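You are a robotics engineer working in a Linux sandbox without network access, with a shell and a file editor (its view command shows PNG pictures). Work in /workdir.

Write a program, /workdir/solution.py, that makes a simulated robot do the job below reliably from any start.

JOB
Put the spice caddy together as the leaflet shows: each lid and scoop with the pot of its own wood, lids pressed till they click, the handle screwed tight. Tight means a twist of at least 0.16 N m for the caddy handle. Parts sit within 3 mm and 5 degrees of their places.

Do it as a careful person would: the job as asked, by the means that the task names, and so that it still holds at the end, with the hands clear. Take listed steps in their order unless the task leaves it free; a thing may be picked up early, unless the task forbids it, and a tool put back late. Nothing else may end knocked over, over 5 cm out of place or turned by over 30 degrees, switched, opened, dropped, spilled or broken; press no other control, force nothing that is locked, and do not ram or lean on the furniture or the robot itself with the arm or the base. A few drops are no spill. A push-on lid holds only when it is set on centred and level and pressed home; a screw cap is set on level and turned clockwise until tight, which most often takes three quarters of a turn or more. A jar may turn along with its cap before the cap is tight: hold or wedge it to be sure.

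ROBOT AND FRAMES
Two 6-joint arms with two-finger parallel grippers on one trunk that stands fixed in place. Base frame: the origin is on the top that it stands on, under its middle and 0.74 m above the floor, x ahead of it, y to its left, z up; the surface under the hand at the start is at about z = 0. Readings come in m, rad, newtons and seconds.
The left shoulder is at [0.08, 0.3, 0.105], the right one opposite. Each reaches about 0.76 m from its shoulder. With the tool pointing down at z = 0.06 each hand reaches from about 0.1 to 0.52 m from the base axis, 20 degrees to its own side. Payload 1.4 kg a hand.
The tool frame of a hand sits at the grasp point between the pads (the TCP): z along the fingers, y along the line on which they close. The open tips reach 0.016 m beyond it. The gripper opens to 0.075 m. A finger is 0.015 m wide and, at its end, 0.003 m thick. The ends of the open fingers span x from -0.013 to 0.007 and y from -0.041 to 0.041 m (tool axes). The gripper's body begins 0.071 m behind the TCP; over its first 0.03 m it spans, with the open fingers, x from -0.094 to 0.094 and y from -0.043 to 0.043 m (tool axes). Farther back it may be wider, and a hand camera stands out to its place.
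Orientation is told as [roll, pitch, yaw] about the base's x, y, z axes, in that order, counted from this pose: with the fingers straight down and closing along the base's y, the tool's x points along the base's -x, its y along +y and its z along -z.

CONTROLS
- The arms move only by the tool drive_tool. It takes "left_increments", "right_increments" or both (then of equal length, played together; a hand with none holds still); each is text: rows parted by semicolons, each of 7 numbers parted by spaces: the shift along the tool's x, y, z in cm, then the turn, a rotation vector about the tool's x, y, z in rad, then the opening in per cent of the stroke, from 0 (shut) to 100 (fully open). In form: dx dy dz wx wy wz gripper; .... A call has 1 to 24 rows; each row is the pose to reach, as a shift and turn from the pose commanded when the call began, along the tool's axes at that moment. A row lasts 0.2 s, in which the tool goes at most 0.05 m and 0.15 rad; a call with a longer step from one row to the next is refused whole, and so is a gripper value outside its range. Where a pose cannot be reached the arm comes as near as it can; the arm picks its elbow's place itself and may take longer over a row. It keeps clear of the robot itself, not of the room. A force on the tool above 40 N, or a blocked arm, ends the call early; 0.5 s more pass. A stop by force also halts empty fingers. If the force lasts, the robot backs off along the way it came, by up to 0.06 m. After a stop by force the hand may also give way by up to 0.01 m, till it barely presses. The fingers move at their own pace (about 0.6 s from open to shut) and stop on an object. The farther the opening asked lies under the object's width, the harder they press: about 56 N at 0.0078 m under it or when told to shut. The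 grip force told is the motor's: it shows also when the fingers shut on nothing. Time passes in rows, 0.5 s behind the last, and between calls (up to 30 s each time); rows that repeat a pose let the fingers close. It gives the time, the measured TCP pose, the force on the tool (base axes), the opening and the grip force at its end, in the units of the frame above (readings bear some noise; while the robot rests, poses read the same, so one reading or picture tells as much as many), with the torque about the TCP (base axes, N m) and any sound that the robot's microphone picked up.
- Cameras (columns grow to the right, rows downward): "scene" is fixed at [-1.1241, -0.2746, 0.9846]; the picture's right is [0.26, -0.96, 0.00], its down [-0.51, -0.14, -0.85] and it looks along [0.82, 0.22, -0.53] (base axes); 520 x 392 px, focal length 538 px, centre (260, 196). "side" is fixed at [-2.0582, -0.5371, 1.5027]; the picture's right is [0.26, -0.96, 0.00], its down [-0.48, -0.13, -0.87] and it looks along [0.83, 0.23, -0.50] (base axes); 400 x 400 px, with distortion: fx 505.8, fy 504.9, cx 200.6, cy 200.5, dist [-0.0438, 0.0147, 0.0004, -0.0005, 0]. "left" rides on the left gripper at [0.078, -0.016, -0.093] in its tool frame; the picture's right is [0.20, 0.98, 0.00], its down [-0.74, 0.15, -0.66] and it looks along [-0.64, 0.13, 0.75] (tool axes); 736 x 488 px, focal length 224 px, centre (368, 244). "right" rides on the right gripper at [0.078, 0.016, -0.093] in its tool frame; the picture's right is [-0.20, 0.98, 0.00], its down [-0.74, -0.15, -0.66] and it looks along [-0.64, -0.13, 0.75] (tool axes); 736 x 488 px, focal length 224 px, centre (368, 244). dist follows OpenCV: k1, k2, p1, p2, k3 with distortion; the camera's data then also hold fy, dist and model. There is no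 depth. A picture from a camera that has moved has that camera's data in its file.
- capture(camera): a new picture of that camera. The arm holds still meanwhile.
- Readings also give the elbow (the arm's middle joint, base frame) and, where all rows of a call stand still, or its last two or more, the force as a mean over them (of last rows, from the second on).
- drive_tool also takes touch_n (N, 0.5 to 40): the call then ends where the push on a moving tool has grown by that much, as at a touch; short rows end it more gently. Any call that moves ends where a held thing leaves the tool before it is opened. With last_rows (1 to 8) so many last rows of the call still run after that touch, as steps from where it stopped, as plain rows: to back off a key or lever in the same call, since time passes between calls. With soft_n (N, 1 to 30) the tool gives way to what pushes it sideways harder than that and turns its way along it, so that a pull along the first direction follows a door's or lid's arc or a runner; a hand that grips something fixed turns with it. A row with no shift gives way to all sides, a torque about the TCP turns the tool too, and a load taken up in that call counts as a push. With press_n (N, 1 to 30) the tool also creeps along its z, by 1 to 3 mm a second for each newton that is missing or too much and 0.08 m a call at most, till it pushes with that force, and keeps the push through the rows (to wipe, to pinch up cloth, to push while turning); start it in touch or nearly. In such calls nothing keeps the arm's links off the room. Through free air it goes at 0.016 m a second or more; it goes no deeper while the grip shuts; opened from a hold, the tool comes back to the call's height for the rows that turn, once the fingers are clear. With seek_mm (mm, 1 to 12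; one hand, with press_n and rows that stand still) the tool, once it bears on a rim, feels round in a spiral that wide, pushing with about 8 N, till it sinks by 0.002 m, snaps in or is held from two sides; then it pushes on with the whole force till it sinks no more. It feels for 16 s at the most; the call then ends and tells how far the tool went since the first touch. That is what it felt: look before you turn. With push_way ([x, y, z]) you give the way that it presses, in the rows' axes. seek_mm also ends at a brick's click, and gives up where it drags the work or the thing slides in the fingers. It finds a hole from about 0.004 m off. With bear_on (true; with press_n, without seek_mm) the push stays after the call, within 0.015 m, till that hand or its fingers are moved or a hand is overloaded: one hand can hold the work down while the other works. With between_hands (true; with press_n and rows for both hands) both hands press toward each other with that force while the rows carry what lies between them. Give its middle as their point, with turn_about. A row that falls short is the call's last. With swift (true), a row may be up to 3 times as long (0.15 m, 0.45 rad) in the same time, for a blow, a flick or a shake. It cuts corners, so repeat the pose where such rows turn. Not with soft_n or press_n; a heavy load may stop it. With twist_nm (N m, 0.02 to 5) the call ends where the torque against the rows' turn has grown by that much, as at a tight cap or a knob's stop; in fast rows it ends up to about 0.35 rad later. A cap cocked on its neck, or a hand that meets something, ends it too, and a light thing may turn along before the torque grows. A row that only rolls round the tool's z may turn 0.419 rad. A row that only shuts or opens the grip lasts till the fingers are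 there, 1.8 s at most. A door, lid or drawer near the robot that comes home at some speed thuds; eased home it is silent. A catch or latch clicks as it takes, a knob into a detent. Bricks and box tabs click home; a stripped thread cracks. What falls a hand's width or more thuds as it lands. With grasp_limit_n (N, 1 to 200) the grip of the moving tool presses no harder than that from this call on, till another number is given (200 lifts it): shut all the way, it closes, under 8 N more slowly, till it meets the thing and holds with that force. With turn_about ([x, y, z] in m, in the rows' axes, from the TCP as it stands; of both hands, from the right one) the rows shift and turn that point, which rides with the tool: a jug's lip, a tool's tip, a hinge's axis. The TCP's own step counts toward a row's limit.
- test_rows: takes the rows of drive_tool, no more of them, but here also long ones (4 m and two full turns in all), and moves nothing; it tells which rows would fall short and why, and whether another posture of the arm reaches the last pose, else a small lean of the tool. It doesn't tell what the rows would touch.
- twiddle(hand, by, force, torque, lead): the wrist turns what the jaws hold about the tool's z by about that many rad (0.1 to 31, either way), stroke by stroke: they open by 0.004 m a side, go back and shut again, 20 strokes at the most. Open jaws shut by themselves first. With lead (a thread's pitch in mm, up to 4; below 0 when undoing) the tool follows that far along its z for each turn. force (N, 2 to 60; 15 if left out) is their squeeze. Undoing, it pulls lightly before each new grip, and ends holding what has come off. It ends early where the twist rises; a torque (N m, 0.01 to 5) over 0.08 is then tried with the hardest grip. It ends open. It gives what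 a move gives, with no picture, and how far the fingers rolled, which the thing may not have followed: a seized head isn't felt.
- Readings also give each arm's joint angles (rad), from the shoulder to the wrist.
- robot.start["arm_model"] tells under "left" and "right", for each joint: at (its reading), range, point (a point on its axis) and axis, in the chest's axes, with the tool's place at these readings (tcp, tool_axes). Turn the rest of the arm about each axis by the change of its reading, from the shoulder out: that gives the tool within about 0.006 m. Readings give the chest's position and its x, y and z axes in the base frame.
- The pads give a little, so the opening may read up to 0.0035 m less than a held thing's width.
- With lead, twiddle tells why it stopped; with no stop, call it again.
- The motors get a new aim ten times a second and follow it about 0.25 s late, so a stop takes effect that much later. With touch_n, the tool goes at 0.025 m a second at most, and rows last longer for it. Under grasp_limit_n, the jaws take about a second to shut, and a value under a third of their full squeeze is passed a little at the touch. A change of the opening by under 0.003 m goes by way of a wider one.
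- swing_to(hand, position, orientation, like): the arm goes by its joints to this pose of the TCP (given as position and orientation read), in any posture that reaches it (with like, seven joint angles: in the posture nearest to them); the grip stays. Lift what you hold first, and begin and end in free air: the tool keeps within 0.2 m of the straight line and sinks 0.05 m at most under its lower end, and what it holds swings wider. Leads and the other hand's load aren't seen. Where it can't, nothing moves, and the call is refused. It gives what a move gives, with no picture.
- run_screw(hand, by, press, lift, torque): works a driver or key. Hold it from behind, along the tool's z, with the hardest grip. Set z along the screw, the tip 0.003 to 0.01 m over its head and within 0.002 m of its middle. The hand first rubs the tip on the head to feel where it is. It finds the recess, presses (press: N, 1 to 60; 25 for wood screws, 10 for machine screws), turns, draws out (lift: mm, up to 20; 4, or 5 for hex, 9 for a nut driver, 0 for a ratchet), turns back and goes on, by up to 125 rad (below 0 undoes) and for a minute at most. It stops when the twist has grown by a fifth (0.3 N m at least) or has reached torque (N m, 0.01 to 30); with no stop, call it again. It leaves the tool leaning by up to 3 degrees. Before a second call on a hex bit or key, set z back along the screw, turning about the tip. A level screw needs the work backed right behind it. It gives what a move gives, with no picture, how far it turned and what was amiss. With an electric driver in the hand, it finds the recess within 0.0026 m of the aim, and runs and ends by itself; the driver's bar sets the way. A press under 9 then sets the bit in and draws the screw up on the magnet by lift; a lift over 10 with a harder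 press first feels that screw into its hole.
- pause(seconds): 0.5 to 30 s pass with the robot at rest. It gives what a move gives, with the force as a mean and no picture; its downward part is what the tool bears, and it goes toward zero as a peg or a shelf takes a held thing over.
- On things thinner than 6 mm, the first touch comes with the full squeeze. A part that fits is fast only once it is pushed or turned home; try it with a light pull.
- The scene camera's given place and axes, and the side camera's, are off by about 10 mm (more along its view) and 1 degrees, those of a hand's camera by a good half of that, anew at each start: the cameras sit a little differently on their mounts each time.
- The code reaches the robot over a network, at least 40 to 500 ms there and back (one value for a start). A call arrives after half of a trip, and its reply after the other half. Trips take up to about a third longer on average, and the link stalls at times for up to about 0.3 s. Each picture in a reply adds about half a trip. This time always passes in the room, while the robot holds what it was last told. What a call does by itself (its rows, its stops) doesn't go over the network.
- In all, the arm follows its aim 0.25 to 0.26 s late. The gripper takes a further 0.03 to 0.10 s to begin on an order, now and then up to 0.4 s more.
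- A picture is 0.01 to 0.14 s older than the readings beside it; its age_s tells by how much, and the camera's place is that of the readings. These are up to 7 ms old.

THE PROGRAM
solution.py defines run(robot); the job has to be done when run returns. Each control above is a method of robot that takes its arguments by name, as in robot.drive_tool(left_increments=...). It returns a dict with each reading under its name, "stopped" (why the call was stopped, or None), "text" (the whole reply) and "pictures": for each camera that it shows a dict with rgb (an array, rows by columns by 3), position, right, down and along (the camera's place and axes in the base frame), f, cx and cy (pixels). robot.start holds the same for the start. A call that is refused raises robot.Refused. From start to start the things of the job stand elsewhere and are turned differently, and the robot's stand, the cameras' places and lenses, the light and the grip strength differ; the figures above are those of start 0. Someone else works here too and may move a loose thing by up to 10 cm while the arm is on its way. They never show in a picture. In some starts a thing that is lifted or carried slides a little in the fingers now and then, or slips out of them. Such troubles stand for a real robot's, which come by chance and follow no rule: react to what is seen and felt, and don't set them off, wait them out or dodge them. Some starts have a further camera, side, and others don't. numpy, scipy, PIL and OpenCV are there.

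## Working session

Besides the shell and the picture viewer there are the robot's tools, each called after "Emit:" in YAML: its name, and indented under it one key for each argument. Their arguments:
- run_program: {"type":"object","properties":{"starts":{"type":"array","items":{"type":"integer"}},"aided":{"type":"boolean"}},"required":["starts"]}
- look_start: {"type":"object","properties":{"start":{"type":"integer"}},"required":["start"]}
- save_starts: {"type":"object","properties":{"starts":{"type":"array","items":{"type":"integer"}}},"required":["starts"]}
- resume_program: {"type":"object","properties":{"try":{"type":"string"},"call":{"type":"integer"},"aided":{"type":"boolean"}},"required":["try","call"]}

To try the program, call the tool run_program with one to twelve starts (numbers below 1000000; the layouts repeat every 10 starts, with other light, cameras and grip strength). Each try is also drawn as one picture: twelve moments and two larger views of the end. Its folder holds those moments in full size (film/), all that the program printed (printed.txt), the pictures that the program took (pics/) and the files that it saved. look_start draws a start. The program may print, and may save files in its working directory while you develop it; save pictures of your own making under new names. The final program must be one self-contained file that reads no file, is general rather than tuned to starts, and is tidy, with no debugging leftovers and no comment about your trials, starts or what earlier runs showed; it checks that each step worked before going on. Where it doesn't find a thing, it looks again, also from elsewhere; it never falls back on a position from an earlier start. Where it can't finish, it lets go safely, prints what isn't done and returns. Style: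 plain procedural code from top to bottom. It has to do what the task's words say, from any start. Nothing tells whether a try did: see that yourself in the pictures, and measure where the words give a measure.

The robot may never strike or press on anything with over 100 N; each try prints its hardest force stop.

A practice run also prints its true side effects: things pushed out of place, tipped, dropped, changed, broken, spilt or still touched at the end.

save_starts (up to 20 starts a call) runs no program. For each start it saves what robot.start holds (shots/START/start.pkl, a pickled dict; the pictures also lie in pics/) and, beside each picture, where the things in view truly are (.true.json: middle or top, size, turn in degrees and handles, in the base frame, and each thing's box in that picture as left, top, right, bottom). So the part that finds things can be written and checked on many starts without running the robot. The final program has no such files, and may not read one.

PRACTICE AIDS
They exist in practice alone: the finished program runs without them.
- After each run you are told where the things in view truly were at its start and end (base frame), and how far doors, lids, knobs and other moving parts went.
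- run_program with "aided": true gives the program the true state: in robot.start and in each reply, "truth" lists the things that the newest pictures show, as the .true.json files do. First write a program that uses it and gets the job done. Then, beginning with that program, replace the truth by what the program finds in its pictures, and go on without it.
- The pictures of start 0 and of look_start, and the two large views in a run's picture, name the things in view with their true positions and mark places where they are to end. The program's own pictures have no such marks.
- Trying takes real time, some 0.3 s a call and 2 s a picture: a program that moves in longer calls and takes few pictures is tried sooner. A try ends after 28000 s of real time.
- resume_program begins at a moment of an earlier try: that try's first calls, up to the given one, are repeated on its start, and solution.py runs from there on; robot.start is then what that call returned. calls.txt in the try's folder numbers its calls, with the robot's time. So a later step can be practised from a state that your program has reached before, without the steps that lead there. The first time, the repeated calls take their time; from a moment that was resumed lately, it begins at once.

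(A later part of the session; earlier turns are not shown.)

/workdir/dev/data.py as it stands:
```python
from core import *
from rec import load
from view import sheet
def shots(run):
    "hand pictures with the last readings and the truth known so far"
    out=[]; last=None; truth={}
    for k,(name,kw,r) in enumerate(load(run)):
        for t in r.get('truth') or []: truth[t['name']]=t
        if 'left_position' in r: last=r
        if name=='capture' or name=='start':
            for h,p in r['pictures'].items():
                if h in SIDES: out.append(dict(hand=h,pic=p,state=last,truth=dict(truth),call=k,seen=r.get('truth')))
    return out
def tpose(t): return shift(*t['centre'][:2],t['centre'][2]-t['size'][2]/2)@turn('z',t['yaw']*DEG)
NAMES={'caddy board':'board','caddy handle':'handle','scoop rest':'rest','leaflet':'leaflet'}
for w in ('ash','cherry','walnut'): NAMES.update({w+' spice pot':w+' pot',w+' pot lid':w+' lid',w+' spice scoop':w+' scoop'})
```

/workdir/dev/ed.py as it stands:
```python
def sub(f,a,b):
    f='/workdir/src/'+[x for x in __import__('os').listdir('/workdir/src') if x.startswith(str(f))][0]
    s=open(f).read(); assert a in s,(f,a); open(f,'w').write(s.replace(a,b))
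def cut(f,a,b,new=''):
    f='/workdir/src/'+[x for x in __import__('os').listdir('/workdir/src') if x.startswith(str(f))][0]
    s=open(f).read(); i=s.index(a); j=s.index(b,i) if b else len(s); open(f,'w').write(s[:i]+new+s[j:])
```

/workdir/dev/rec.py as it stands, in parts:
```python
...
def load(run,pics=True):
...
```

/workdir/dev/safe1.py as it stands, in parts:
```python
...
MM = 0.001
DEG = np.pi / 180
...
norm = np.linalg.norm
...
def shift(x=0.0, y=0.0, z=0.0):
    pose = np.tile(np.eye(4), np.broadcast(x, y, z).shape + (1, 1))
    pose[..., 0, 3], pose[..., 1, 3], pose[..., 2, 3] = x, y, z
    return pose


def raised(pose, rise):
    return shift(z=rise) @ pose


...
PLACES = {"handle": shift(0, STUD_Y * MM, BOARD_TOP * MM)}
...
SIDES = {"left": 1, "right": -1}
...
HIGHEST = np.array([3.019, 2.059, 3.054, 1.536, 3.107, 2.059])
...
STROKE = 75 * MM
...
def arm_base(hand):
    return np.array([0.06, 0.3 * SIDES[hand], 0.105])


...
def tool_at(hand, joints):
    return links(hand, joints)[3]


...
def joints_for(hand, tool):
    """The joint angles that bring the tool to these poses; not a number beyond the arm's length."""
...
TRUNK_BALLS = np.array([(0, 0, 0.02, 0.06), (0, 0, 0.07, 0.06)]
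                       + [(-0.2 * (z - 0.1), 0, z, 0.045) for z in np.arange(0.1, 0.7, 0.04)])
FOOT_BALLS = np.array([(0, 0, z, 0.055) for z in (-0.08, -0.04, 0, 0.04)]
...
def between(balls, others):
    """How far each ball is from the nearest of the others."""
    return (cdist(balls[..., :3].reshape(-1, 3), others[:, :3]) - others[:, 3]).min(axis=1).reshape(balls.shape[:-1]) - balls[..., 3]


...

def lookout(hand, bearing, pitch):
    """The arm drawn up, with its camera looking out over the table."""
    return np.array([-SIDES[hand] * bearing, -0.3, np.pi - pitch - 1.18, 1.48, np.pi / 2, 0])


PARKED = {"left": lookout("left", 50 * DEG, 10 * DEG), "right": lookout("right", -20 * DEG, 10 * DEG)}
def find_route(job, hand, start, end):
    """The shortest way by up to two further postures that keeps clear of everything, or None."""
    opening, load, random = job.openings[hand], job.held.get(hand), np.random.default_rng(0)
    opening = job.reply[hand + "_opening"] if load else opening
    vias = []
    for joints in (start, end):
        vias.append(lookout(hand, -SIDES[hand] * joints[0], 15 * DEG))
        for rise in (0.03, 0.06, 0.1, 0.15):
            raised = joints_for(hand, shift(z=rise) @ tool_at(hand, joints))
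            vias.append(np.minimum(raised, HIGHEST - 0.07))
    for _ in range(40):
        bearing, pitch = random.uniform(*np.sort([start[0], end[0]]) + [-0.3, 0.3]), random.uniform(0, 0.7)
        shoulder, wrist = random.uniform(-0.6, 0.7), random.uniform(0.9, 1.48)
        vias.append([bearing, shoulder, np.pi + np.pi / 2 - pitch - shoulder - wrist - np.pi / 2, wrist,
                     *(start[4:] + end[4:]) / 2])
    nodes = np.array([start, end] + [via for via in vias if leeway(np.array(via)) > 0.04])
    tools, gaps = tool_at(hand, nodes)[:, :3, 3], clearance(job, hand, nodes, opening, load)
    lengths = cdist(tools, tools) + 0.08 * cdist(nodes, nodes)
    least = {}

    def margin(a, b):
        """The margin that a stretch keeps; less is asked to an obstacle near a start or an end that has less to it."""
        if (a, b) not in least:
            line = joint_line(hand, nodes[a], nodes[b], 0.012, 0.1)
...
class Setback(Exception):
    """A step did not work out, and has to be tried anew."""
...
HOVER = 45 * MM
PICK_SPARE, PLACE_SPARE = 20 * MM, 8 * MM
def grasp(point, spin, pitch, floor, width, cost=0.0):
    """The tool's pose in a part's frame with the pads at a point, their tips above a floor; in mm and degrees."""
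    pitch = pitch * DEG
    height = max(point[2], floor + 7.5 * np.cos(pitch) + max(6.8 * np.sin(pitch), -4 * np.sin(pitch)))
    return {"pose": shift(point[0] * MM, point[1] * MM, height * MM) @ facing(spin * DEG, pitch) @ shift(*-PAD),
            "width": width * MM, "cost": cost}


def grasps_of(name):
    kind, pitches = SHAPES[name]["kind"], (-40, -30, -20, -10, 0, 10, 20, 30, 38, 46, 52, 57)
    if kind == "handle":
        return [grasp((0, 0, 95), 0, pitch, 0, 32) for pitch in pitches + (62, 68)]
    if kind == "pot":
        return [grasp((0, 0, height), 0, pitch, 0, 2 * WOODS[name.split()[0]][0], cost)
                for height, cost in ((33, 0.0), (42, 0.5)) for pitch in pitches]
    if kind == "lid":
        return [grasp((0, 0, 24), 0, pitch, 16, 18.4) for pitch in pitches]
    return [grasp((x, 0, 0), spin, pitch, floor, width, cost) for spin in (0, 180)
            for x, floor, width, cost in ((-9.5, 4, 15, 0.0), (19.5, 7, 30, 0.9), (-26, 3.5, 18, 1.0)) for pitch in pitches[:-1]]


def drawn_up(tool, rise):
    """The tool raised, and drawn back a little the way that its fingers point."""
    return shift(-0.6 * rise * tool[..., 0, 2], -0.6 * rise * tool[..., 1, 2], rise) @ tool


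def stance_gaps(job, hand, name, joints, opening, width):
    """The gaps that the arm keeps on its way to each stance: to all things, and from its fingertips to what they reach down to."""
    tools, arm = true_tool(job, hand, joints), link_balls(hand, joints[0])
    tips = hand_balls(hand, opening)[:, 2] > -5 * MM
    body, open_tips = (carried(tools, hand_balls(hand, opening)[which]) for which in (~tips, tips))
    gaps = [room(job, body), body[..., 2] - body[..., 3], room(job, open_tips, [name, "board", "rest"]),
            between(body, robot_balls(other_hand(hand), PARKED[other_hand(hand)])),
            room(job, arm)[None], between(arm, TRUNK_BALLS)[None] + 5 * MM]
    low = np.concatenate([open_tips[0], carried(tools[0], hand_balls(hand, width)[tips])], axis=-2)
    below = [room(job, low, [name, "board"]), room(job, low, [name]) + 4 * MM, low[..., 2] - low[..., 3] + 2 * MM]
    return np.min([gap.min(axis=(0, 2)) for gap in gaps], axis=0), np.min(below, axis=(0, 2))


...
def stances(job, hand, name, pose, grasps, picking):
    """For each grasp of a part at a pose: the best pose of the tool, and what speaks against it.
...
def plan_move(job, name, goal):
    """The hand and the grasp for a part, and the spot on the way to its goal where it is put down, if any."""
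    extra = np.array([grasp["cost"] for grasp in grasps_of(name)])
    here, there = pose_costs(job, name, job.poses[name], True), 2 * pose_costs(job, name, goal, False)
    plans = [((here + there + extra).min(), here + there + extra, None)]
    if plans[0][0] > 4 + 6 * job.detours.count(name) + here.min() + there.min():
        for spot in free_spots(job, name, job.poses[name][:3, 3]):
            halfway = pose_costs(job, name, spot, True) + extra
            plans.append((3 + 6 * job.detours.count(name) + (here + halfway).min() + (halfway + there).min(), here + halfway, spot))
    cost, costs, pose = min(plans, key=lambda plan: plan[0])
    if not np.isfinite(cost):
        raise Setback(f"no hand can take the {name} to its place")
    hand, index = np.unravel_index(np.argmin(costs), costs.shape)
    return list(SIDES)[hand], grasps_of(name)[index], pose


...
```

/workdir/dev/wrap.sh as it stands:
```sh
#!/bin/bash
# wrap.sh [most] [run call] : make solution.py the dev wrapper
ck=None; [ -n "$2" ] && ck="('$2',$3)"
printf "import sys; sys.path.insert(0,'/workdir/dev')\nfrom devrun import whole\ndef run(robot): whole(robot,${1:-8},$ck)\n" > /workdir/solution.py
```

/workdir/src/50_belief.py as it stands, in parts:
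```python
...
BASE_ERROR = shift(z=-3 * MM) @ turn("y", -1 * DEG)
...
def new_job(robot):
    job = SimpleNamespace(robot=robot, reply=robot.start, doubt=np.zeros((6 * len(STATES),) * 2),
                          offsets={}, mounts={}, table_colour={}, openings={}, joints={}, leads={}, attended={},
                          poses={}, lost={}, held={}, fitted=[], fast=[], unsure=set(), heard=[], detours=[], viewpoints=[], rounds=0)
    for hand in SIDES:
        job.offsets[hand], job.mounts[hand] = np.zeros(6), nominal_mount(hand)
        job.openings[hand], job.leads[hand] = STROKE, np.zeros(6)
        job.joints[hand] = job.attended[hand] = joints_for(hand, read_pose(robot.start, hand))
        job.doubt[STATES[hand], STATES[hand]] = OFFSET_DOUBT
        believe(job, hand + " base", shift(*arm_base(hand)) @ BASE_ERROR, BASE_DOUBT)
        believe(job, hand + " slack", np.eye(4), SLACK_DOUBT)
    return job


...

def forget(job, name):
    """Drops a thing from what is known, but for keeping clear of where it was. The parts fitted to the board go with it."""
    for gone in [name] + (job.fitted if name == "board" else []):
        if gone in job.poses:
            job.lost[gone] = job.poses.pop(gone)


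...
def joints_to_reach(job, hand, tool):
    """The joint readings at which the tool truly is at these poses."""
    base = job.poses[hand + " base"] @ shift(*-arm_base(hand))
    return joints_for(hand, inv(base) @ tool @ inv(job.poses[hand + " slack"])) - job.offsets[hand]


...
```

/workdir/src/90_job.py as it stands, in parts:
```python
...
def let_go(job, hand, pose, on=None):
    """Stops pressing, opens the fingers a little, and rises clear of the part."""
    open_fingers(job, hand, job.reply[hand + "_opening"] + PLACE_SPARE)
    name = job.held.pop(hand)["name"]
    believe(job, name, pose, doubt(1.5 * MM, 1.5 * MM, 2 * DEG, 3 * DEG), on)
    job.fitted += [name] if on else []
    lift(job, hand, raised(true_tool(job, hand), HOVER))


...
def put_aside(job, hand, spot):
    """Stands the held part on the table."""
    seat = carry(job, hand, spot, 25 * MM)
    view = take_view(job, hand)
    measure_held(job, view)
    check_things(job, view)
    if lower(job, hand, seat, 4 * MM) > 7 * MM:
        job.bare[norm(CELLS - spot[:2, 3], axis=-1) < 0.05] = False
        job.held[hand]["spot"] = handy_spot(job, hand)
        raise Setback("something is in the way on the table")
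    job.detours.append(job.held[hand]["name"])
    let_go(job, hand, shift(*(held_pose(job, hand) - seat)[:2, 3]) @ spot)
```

View /workdir/pics/m0.png

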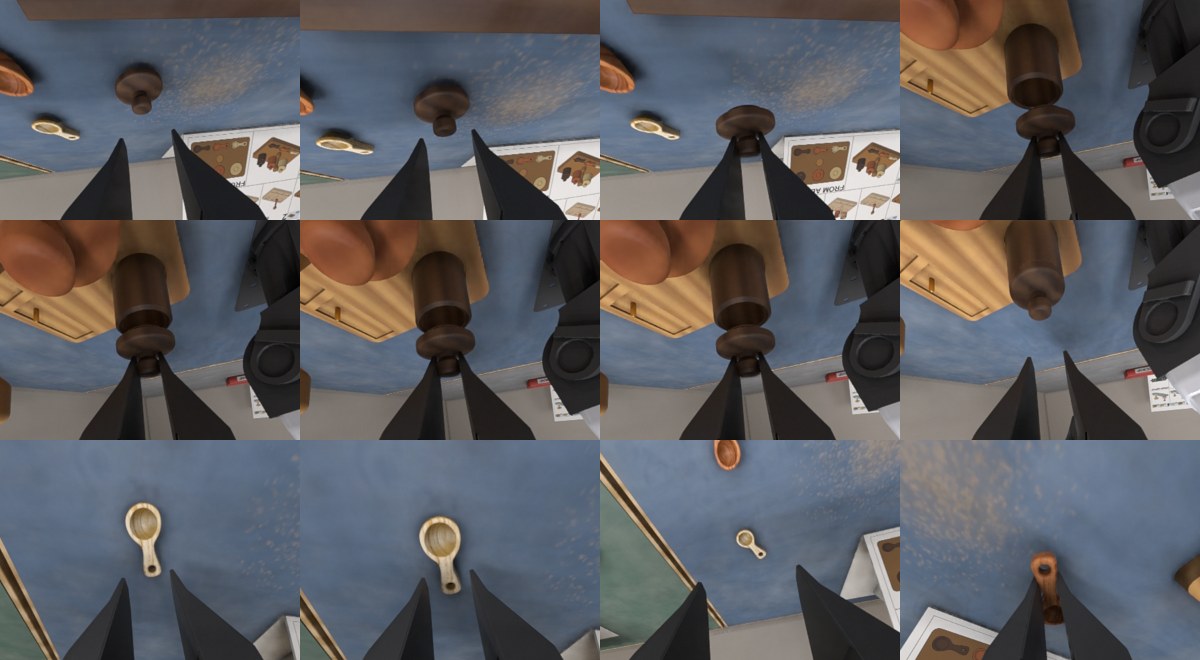

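```bash
cd /workdir/runs; cat > ../dev/grips.py <<'E'
import glob,sys,re
pat=sys.argv[2] if len(sys.argv)>2 else 'scoop'
for f in sorted(sum((glob.glob(f'/workdir/runs/{r}*/notes.txt') for r in sys.argv[1].split(',')),[])):
    cur=None
    for l in open(f):
        w=l.split()
        if len(w)<2: continue
        if w[1]=='plan':
            if cur: print(cur)
            cur=(f.split('/')[3][-3:]+' '+' '.join(w[:6])).replace(' plan','') if pat in l else None; k=0
        elif cur and w[1]=='at': cur+=' at '+' '.join(l[l.index('[')+1:].split()[:3])
        elif cur and w[1]=='gripped' and k==0: cur+=' w %.1f F%s'%(float(w[-3])*1e3,w[-1])
        elif cur and w[1]=='held' and w[2]=='wide' and k==0: cur+=' held '+w[3]+' '+re.sub(' +',' ',l[l.index('['):].strip()); k=1
        elif cur and w[1]=='SETBACK': cur+=' !'+(' DROP' if 'left the tool' in l else ' '.join(w[4:9]))
    if cur: print(cur)
E
python ../dev/grips.py 021,022
```

```text
t32 330 ash scoop right 13 at -0.7 -0.2 -0.3 w 28.1 F49.7 held 0.92 [-0.5 -0.4 -0.3 -1.7 -1.6 -0.7]
t32 348 ash scoop left 49 at -0.1 0.4 0.2 w 27.8 F50.2 held 0.94 [ 0.3 0.3 0.3 -0.2 0.3 -0.7]
t32 374 cherry scoop right 37 at 0.2 -0.4 0.4 w 15.4 F50.5 held 0.91 [ 1. -0.1 0.7 -0.5 -0.2 -0.2]
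t32 393 cherry scoop left 36 at -1.2 0.8 0.9 w 15.6 F50.2 held 0.91 [ 2.3 -0. 0.5 1.9 -0.4 -0.3]
t32 427 walnut scoop right 4 at -0. 0. 0.7 w 18.1 F50.3 held 0.66 [ 3.4 0.9 3.1 1.1 4.2 -2.5]
t32 447 walnut scoop left 37 at -1.7 0.8 -4.6 w 13.6 F49.6 held 0.9 [0.1 0.6 0.6 1. 0.5 0.6] !is not where it was
t34 365 ash scoop right 4 at -0.1 -0.3 -1.7 w 13.7 F60.2 held 0.84 [ 1.7 -0.1 2.7 -0.7 2.4 0.2]
t34 384 ash scoop left 36 at 0.3 -0.2 -0.5 w 15.0 F59.8 held 0.92 [-0.1 0.1 0.2 1.5 0.3 -0.5]
t34 410 cherry scoop left 36 at -0.2 0.2 -0.7 w 14.5 F59.8 held 0.91 [-0. 0.7 1.3 2.1 0.5 0.1]
t34 438 walnut scoop right 40 at -2.1 -1.9 -2.4 w 11.7 F60.0 held 0.6 [-3.5 -1.3 3.5 -5.2 1.4 1.3]
t50 396 ash scoop right 5 at 0.5 -0.4 -0.6 w 13.8 F55.9 held 0.81 [2.7 0.4 1.2 0.7 1.4 0.2]
t50 442 cherry scoop right 6 at 0.2 -0.3 0.5 w 14.2 F55.7 held 0.88 [ 4.6 -0. 1.9 -0.4 1.5 0.3]
t50 475 walnut scoop left 4 at -0.6 -0.8 -11.4 w 0.1 F43.2 !did not close on the
t50 489 walnut scoop left 4 at -0.1 1.1 0.3 w 14.1 F56.1 held 0.81 [5.7 0.2 5.3 0.8 0.8 1.3]
t53 361 ash scoop right 4 at -0.1 -1.2 -0.2 w 14.7 F55.8 held 0.76 [ 5. -0.5 0.3 -0.3 0.5 -1.5] ! DROP
t53 380 ash scoop left 6 at -1.4 -0.3 -4.5 w 13.3 F55.8 held 0.81 [ 4.8 -0.1 1.7 0.1 3.2 0.6] ! DROP
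t53 399 ash scoop left 6 at 1.2 1.2 -0.4 w 14.0 F55.9 held 0.74 [ 3.5 -0. 3. -0.6 1. 1.2]
t53 423 cherry scoop left 5 at 0.4 -0.6 0.8 w 14.7 F55.4 held 0.81 [ 6.6 -0.2 2. 0.1 0.5 0.2] !scoop does not sit in
t53 462 cherry scoop left 31 at -2.1 0.8 -0.1 w 16.2 F55.6 held 0.86 [-0. 0.3 0.4 1. -1.6 -0.1]
t53 480 cherry scoop left 15 at 0.1 1. 0.5 w 28.1 F55.5 held 0.86 [-0.5 -0.2 1.1 2.9 1.4 2.4]
t53 512 walnut scoop left 5 at 1.2 -0.5 0.2 w 14.8 F55.9 held 0.89 [ 3.1 -0.1 2. 0.2 3.3 -0.5]
t55 350 ash scoop right 4 at -1.1 0.3 -0.8 w 18.7 F56.3 held 0.77 [ 2.7 0.9 0.8 1.9 0.9 -3.8]
t55 369 ash scoop left 49 at 0.6 -0.5 -0.1 w 27.8 F55.9 held 0.9 [ 0.3 -0.2 0.6 1.2 0.3 0.7]
t55 395 cherry scoop left 14 at 0.9 -0.2 -0.8 w 27.8 F55.8 held 0.98 [-0.1 0.3 -0.3 -0.7 -1.1 -0.8]
t55 421 walnut scoop left 50 at -0.4 1.1 0.3 w 27.6 F55.9 held 0.84 [-0.1 -0.1 0.8 -0.3 0.7 -0.2]
t56 355 ash scoop right 49 at -0.3 -0.5 -0.5 w 27.7 F56.8 held 0.9 [-0.8 -0.2 1. 0.5 0.1 0.8]
t56 389 cherry scoop right 36 at -0. -0.5 -0.2 w 15.4 F56.9 held 0.9 [ 1.5 -0.7 1. -0. -0.8 -0.7]
t56 435 walnut scoop left 4 at -0.2 0.6 -0.1 w 14.8 F57.0 held 0.79 [ 4.8 0. 1.4 0.1 0.1 -0.2] !is not where it was
t57 330 ash scoop right 5 at -1.5 -0.4 0. w 14.6 F54.4 held 0.71 [ 6.8 0.1 2.5 0.3 -0.4 -0.3]
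t57 349 ash scoop left 36 at -0. -0. 0.5 w 15.1 F54.2 held 0.95 [-0.6 0.1 0.1 1. 0.4 -0.3]
t57 376 cherry scoop left 36 at 0.3 0.4 -0.1 w 14.7 F54.1 held 0.92 [-0.2 0.5 0.8 1.3 0. 0.1]
t57 400 walnut scoop right 50 at 1.4 0.4 -1. w 27.8 F54.3 held 0.8 [ 0.1 -0.5 1. 2.1 0.2 2.6]
t58 349 ash scoop left 38 at 0.8 0.6 2.4 w 14.9 F59.8 held 0.91 [1.3 0.4 0.6 1.1 0.3 0.4]
t58 382 cherry scoop right 4 at 0. -0.4 0.1 w 14.9 F60.5 held 0.77 [ 4. -0.2 2.6 -1.9 3.3 0.1]
t58 401 cherry scoop left 36 at 0.8 -0.6 0.5 w 15.1 F59.8 held 0.94 [-0.1 0.2 1. 2.1 0.4 -1.1]
t58 435 walnut scoop right 39 at 0.1 -0.3 1. w 13.8 F59.7 held 0.86 [-2.3 -0.1 0.1 -0.9 1.4 0.2]
t59 344 ash scoop right 37 at 0.3 -0.1 0.2 w 15.2 F52.5 held 0.91 [ 0.8 -0.3 1. 0.4 0.3 -0.2]
t59 364 ash scoop left 36 at 0.8 -0.7 0.1 w 15.5 F53.1 held 0.86 [-0.3 -0.1 0.8 4.2 1.2 -1.5] !is not where it was
t59 426 cherry scoop right 5 at -0.5 0.1 0.7 w 14.5 F52.3 held 0.84 [ 2.7 -0.1 2.7 -1.1 4. -0.7]
t59 460 walnut scoop left 4 at -0.3 -1.3 0.7 w 15.6 F53.2 held 0.65 [ 5.7 -0.1 4.2 -1. -4.2 -0.1]
```

```bash
cd /workdir/runs; python - <<'E'
import glob,re
for f in sorted(glob.glob('02[12]*/notes.txt')):
    out=[]; cur=''
    for l in open(f):
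        w=l.split()
        if w[1]=='plan': cur=w[2][0]+(w[3][:3] if w[2]!='handle' else 'han')+('' if 'direct' in l else '*')
        if w[1]=='lowered': v=l[l.index('[')+1:].split(); out.append(f'{cur}:{float(v[2]):.0f}')
    print(f[9:11],' '.join(out))
E
cd 023_start69;  python - <<'E'
import cv2,numpy as np
ims=[cv2.resize(cv2.imread(f'pics/{n}.png'),(552,366)) for n in ('476_right','484_right')]
cv2.imwrite('/workdir/pics/m0.png',np.hstack(ims))
E
```

```text
32 hhan:4 apot:-0 cpot:-1 wpot:-0 alid:2 clid:2 wlid:2 asco*:-1 asco:-1 csco*:0 csco:0 wsco*:3 wsco:2
33 hhan:5 apot:7 apot:-0 cpot*:0 cpot:-1 wpot:1 alid:3 clid:6 clid:-0
34 hhan:5 apot:2 cpot*:1 cpot:-0 wpot:8 wpot:-0 alid:3 clid:3 wlid:1 asco*:1 asco:0 csco:0 wsco:0
35 hhan:5 apot:-0 cpot:-1 wpot:-0
50 hhan*:-1 hhan:5 apot*:0 apot:-1 cpot:9 cpot:0 wpot:-0 alid:7 alid:2 clid:1 wlid:2 asco:3 csco:2 wsco:1
53 hhan:5 apot:0 cpot*:2 cpot:-1 wpot:-0 alid:6 alid:2 clid:1 wlid:2 asco:2 csco:2 csco*:-0 csco:2 wsco:2
55 hhan:5 apot:-0 cpot:-0 wpot:-1 alid:1 clid:1 wlid:2 asco*:-2 asco:-1 csco:-1 wsco:-1
56 hhan:5 apot:-1 cpot:-1 wpot:-1 alid*:1 alid:2 clid:2 wlid:2 asco:-0 csco:3 wsco:1
57 hhan:5 apot:-1 cpot:1 wpot:-1 alid:2 clid:4 wlid:3 asco*:1 asco:0 csco:1 wsco:0
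58 hhan:5 apot:7 apot:-0 cpot:2 wpot:-1 alid:1 clid:2 wlid:4 asco:0 csco*:2 csco:1 wsco:-0
59 hhan:5 apot:-1 cpot:-0 wpot:-1 alid:1 clid:1 wlid:2 asco*:8 asco:-0 csco:3 wsco:1
```

View /workdir/pics/m0.png

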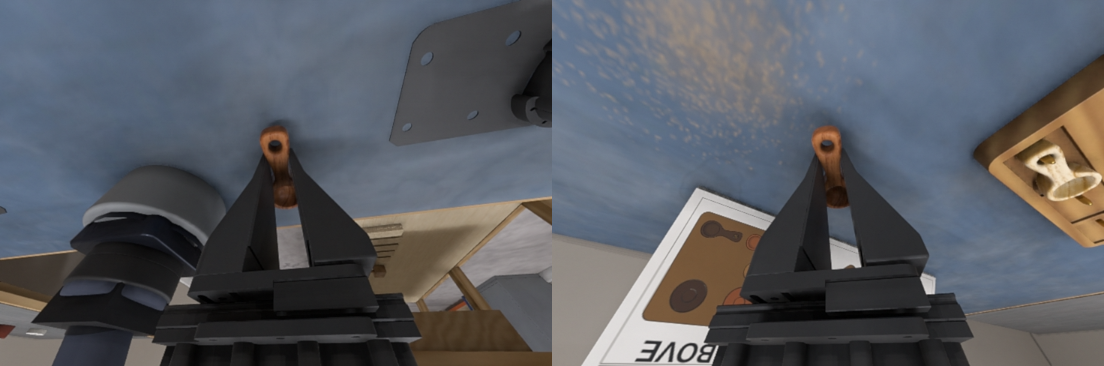

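```bash
cd /workdir/runs; python - <<'E'
import glob,re,numpy as np
for f in sorted(glob.glob('02[12]*/notes.txt')):
    out=[]; cur=''
    for l in open(f):
        w=l.split()
        if w[1]=='plan': cur=w[2][0]+(w[3][:3] if w[2]!='handle' else 'han'); k=0
        if w[1]=='held' and w[2]=='tight': t=float(w[3])
        if w[1]=='held' and w[2]=='wide':
            v=np.array(l[l.index('[')+1:l.index(']')].split(),float); k+=1
            if 'sco' in cur and k==1: continue
            if float(w[3])>t+.15 and (np.linalg.norm(v[:3])>2.5 or np.linalg.norm(v[3:5])>3): out.append(f'{w[0]} {cur}#{k} {t}->{w[3]} {v.round().astype(int)}')
    print(f[9:11],'; '.join(out))
E
```

```text
32 468 wsco#2 0.7->0.87 [-2  0 -2  1  5  0]
33 
34 
35 
50 
53 320 clid#2 0.61->0.91 [ 1  0 -1  0  4  0]
55 
56 
57 
58 
59 478 wsco#3 0.57->0.78 [-1  0 -2 -1  5  0]
```

```bash
cd /workdir/dev; export OMP_NUM_THREADS=1 OPENBLAS_NUM_THREADS=1; cat > e.py <<'E'
from ed import *
sub(70,'[(-0.2 * (z - 0.1), 0, z, 0.045) for z in np.arange(0.1, 0.7, 0.04)]','[(-0.24 * (z - 0.1), 0, z, 0.04) for z in np.arange(0.1, 0.7, 0.03)]')
cut(70,'def lookout','PARKED','''def lookout(hand, bearing, pitch, shoulder=-0.3, wrist=1.48):
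    """The arm drawn up, with its camera looking out over the table."""
    return np.array([-SIDES[hand] * bearing, shoulder, np.pi - pitch - shoulder - wrist, wrist, np.pi / 2, 0])


''')
cut(70,'    opening, load, random =','    nodes = np','''    load, bearings = job.held.get(hand), -SIDES[hand] * np.array([start[0], end[0]])
    opening = job.reply[hand + "_opening"] if load else job.openings[hand]
    vias = [lookout(hand, bearing, 15 * DEG, shoulder) for bearing in bearings for shoulder in (-0.3, -0.55)]
    vias += [np.minimum(joints_for(hand, raised(tool_at(hand, joints), rise)), HIGHEST - 0.07)
             for joints in (start, end) for rise in (0.03, 0.06, 0.1, 0.15)]
    for choice in job.random.uniform([bearings.min() - 0.3, 0, -0.6, 0.9], [bearings.max() + 0.3, 0.7, 0.7, 1.48], (40, 4)):
        vias.append(np.r_[lookout(hand, *choice)[:4], (start[4:] + end[4:]) / 2])
''')
sub(50,'detours=[], viewpoints=[], rounds=0)','detours=[], tried=[],\n                          viewpoints=[], rounds=0, random=np.random.default_rng(0))')
sub(50,'poses={}, lost={}, held={}, fitted=[], fast=[], unsure=set(), heard=[],','poses={}, lost={}, held={}, fitted=[], fast=[], unsure=set(), heard=[],')
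cut(80,'    return [grasp((x, 0, 0), spin','def drawn_up','''    holds = ((-9.5, 180, 4, 15, 0.0), (19.5, 0, 7, 30, 0.5), (19.5, 180, 7, 30, 0.5), (-26, 0, 3.5, 18, 1.2), (-26, 180, 3.5, 18, 1.2))
    return [grasp((x, 0, 0), spin, pitch, floor, width, cost) for x, spin, floor, width, cost in holds for pitch in pitches[:-1]]


''')
sub(80,'''    plans = [((here + there''','''    for side, index in job.tried:  # what has just failed is less likely to be chosen again
        here[side] += 0.5 + 1.5 * (np.arange(len(extra)) == index)
    plans = [((here + there''')
sub(80,'''    hand, index = np.unravel_index(np.argmin(costs), costs.shape)
''','''    hand, index = np.unravel_index(np.argmin(costs), costs.shape)
    job.tried.append((hand, index))
''')
sub(80,'between(arm, TRUNK_BALLS)[None] + 5 * MM]','between(arm, TRUNK_BALLS)[None] - 5 * MM]')
sub(90,'''    job.fitted += [name] if on else []
''','''    job.fitted += [name] if on else []
    job.tried.clear()
''')
sub(90,'4 * MM) > 7 * MM:','4 * MM) > 12 * MM:')
sub(90,'''    forget(job, name)
    raise Setback(f"the {name} is not where it was")''','''    forget(job, name)
    job.tried.clear()
    raise Setback(f"the {name} is not where it was")''')
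E
python e.py; cat > plan0.py <<'E'
from replay import *
import time
def mkjob(s):
    old=pickle.load(open(f'job{s}.pkl','rb')); job=new_job(type('R',(),{'start':shots(f'006_start{s}')[0]['state']}))
    for k in('poses','offsets','mounts','table','bare','reply'): setattr(job,k,getattr(old,k))
    job.poses={n:p for n,p in job.poses.items()}
    for h in SIDES: job.joints[h]=PARKED[h]; job.poses.setdefault(h+' base',shift(*arm_base(h))@BASE_ERROR); job.poses[h+' slack']=np.eye(4)
    return job
if __name__=='__main__':
  for s in map(int,sys.argv[1:]):
    job=mkjob(s); out=[]; t0=time.time()
    for n in PLACES:
        goal=job.poses['board']@PLACES[n]; o=n[0]+n.split()[-1][:3]+':'
        for k in range(3):
            job.tried.clear()
            try: h,g,P=plan_move(job,n,goal)
            except Setback: o+='FAIL'; break
            G=g['pose']; o+='%s%d%s'%(h[0].upper(),round(np.arcsin(-G[2,0])/DEG),{.5:'b',1.2:'e'}.get(g['cost'],''))+'(%s)'%NOTES[-1].split()[-3]
            job.openings[h]=min(STROKE,g['width']+PICK_SPARE); q=joints_to_reach(job,h,drawn_up(stances(job,h,n,job.poses[n],[g],True)[0][0],HOVER))
            if find_route(job,h,PARKED[h],q) is None: o+='NOROUTE'
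            if P is None: break
            o+='@%d,%d'%tuple(P[:2,3]*100)
            job.poses[n]=P; job.detours.append(n)
        job.poses[n]=goal; out.append(o)
    print(s,' '.join(out),round(time.time()-t0))
E
python plan0.py 20 21 22 23 24 25 26 27 28 29
```

```text
20 hhan:L68(11.2)@34,44L10(0.3) apot:L57b(9.9)@34,48L0(0.2) cpot:L30(2.6) wpot:L10(0.3) alid:R30(2.5) clid:L0(1.3) wlid:R0(3.7)@34,-3L10(0.6) asco:L0b(1.4) csco:L0b(4.0) wsco:L10b(5.4) 12
21 hhan:L10(0.9) apot:L0(0.2) cpot:L0b(0.8) wpot:L10(0.3) alid:L38(3.9) clid:L10(1.1) wlid:R30(2.5) asco:L10e(2.0) csco:R0(4.7)@18,4L-10b(1.6) wsco:L0(3.9)@6,48L0b(0.7) 24
22 hhan:L10(0.7) apot:L10(0.4) cpot:L0b(0.5) wpot:L0(0.3) alid:R10(0.6) clid:R20(1.3) wlid:R10(1.0) asco:R-20b(5.7)@18,-11L10b(0.8) csco:R0(5.8)@18,-7L-10(2.8) wsco:R0(7.7)@22,-3L0(4.3) 33
23 hhan:L38(3.7) apot:L38(4.1) cpot:L52(14.1)@38,40L10(6.5) wpot:L20(1.1) alid:L-20(3.6) clid:L20(5.3) wlid:L30(2.6) asco:R0(5.0)@18,-15L10e(1.7) csco:L10b(5.0) wsco:L10b(1.1) 17
24 hhan:L10(0.7) apot:L0(0.4) cpot:L20(5.0)@26,44L0b(1.3) wpot:L10(0.4) alid:L30(2.8) clid:L10(0.7) wlid:L10(0.6) asco:R0(4.4)@14,4L-10(1.2) csco:L-10b(2.0) wsco:R30(2.9) 13
25 hhan:L20(1.1) apot:L0(0.3) cpot:L0b(1.0) wpot:L20(1.1) alid:L10(0.6) clid:L20(1.4) wlid:L20(2.4) asco:R0b(4.5)@14,-7L10b(1.0) csco:L-10b(2.3) wsco:L20b(2.2) 13
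26 hhan:L10(0.7) apot:L0(0.2) cpot:L0(1.6) wpot:L0(0.1) alid:R0(3.8)@10,8L10(0.8) clid:L30(3.5) wlid:L38(4.4) asco:R10b(2.5) csco:R-10(2.3) wsco:L0b(0.8) 5
27 hhan:L10(2.6) apot:L20(1.1) cpot:L0b(1.2) wpot:L0(0.3) alid:L38(4.0) clid:L10(1.1) wlid:L10(0.6) asco:R10b(4.9)@14,12L0b(1.0) csco:L-10(2.4) wsco:R20b(1.6) 11
28 hhan:L30(2.3) apot:L38(4.4) cpot:L10b(3.6) wpot:L20(1.1) alid:L20(1.4) clid:L10(1.9) wlid:L10(0.6) asco:L10b(1.5) csco:R0b(5.8)@18,8L-10(2.1) wsco:L10b(1.6) 11
29 hhan:L20(1.1) apot:L0(0.2) cpot:L20b(2.6) wpot:L0(0.2) alid:L0(0.5) clid:L0(1.4) wlid:L20(1.7) asco:R0(4.0)@34,0L0b(1.0) csco:R0b(5.8)@14,-7L-10b(2.2) wsco:L0b(2.2) 16
```

```bash
cd /workdir/dev; ./wrap.sh 10
```

```text
(no output)
```

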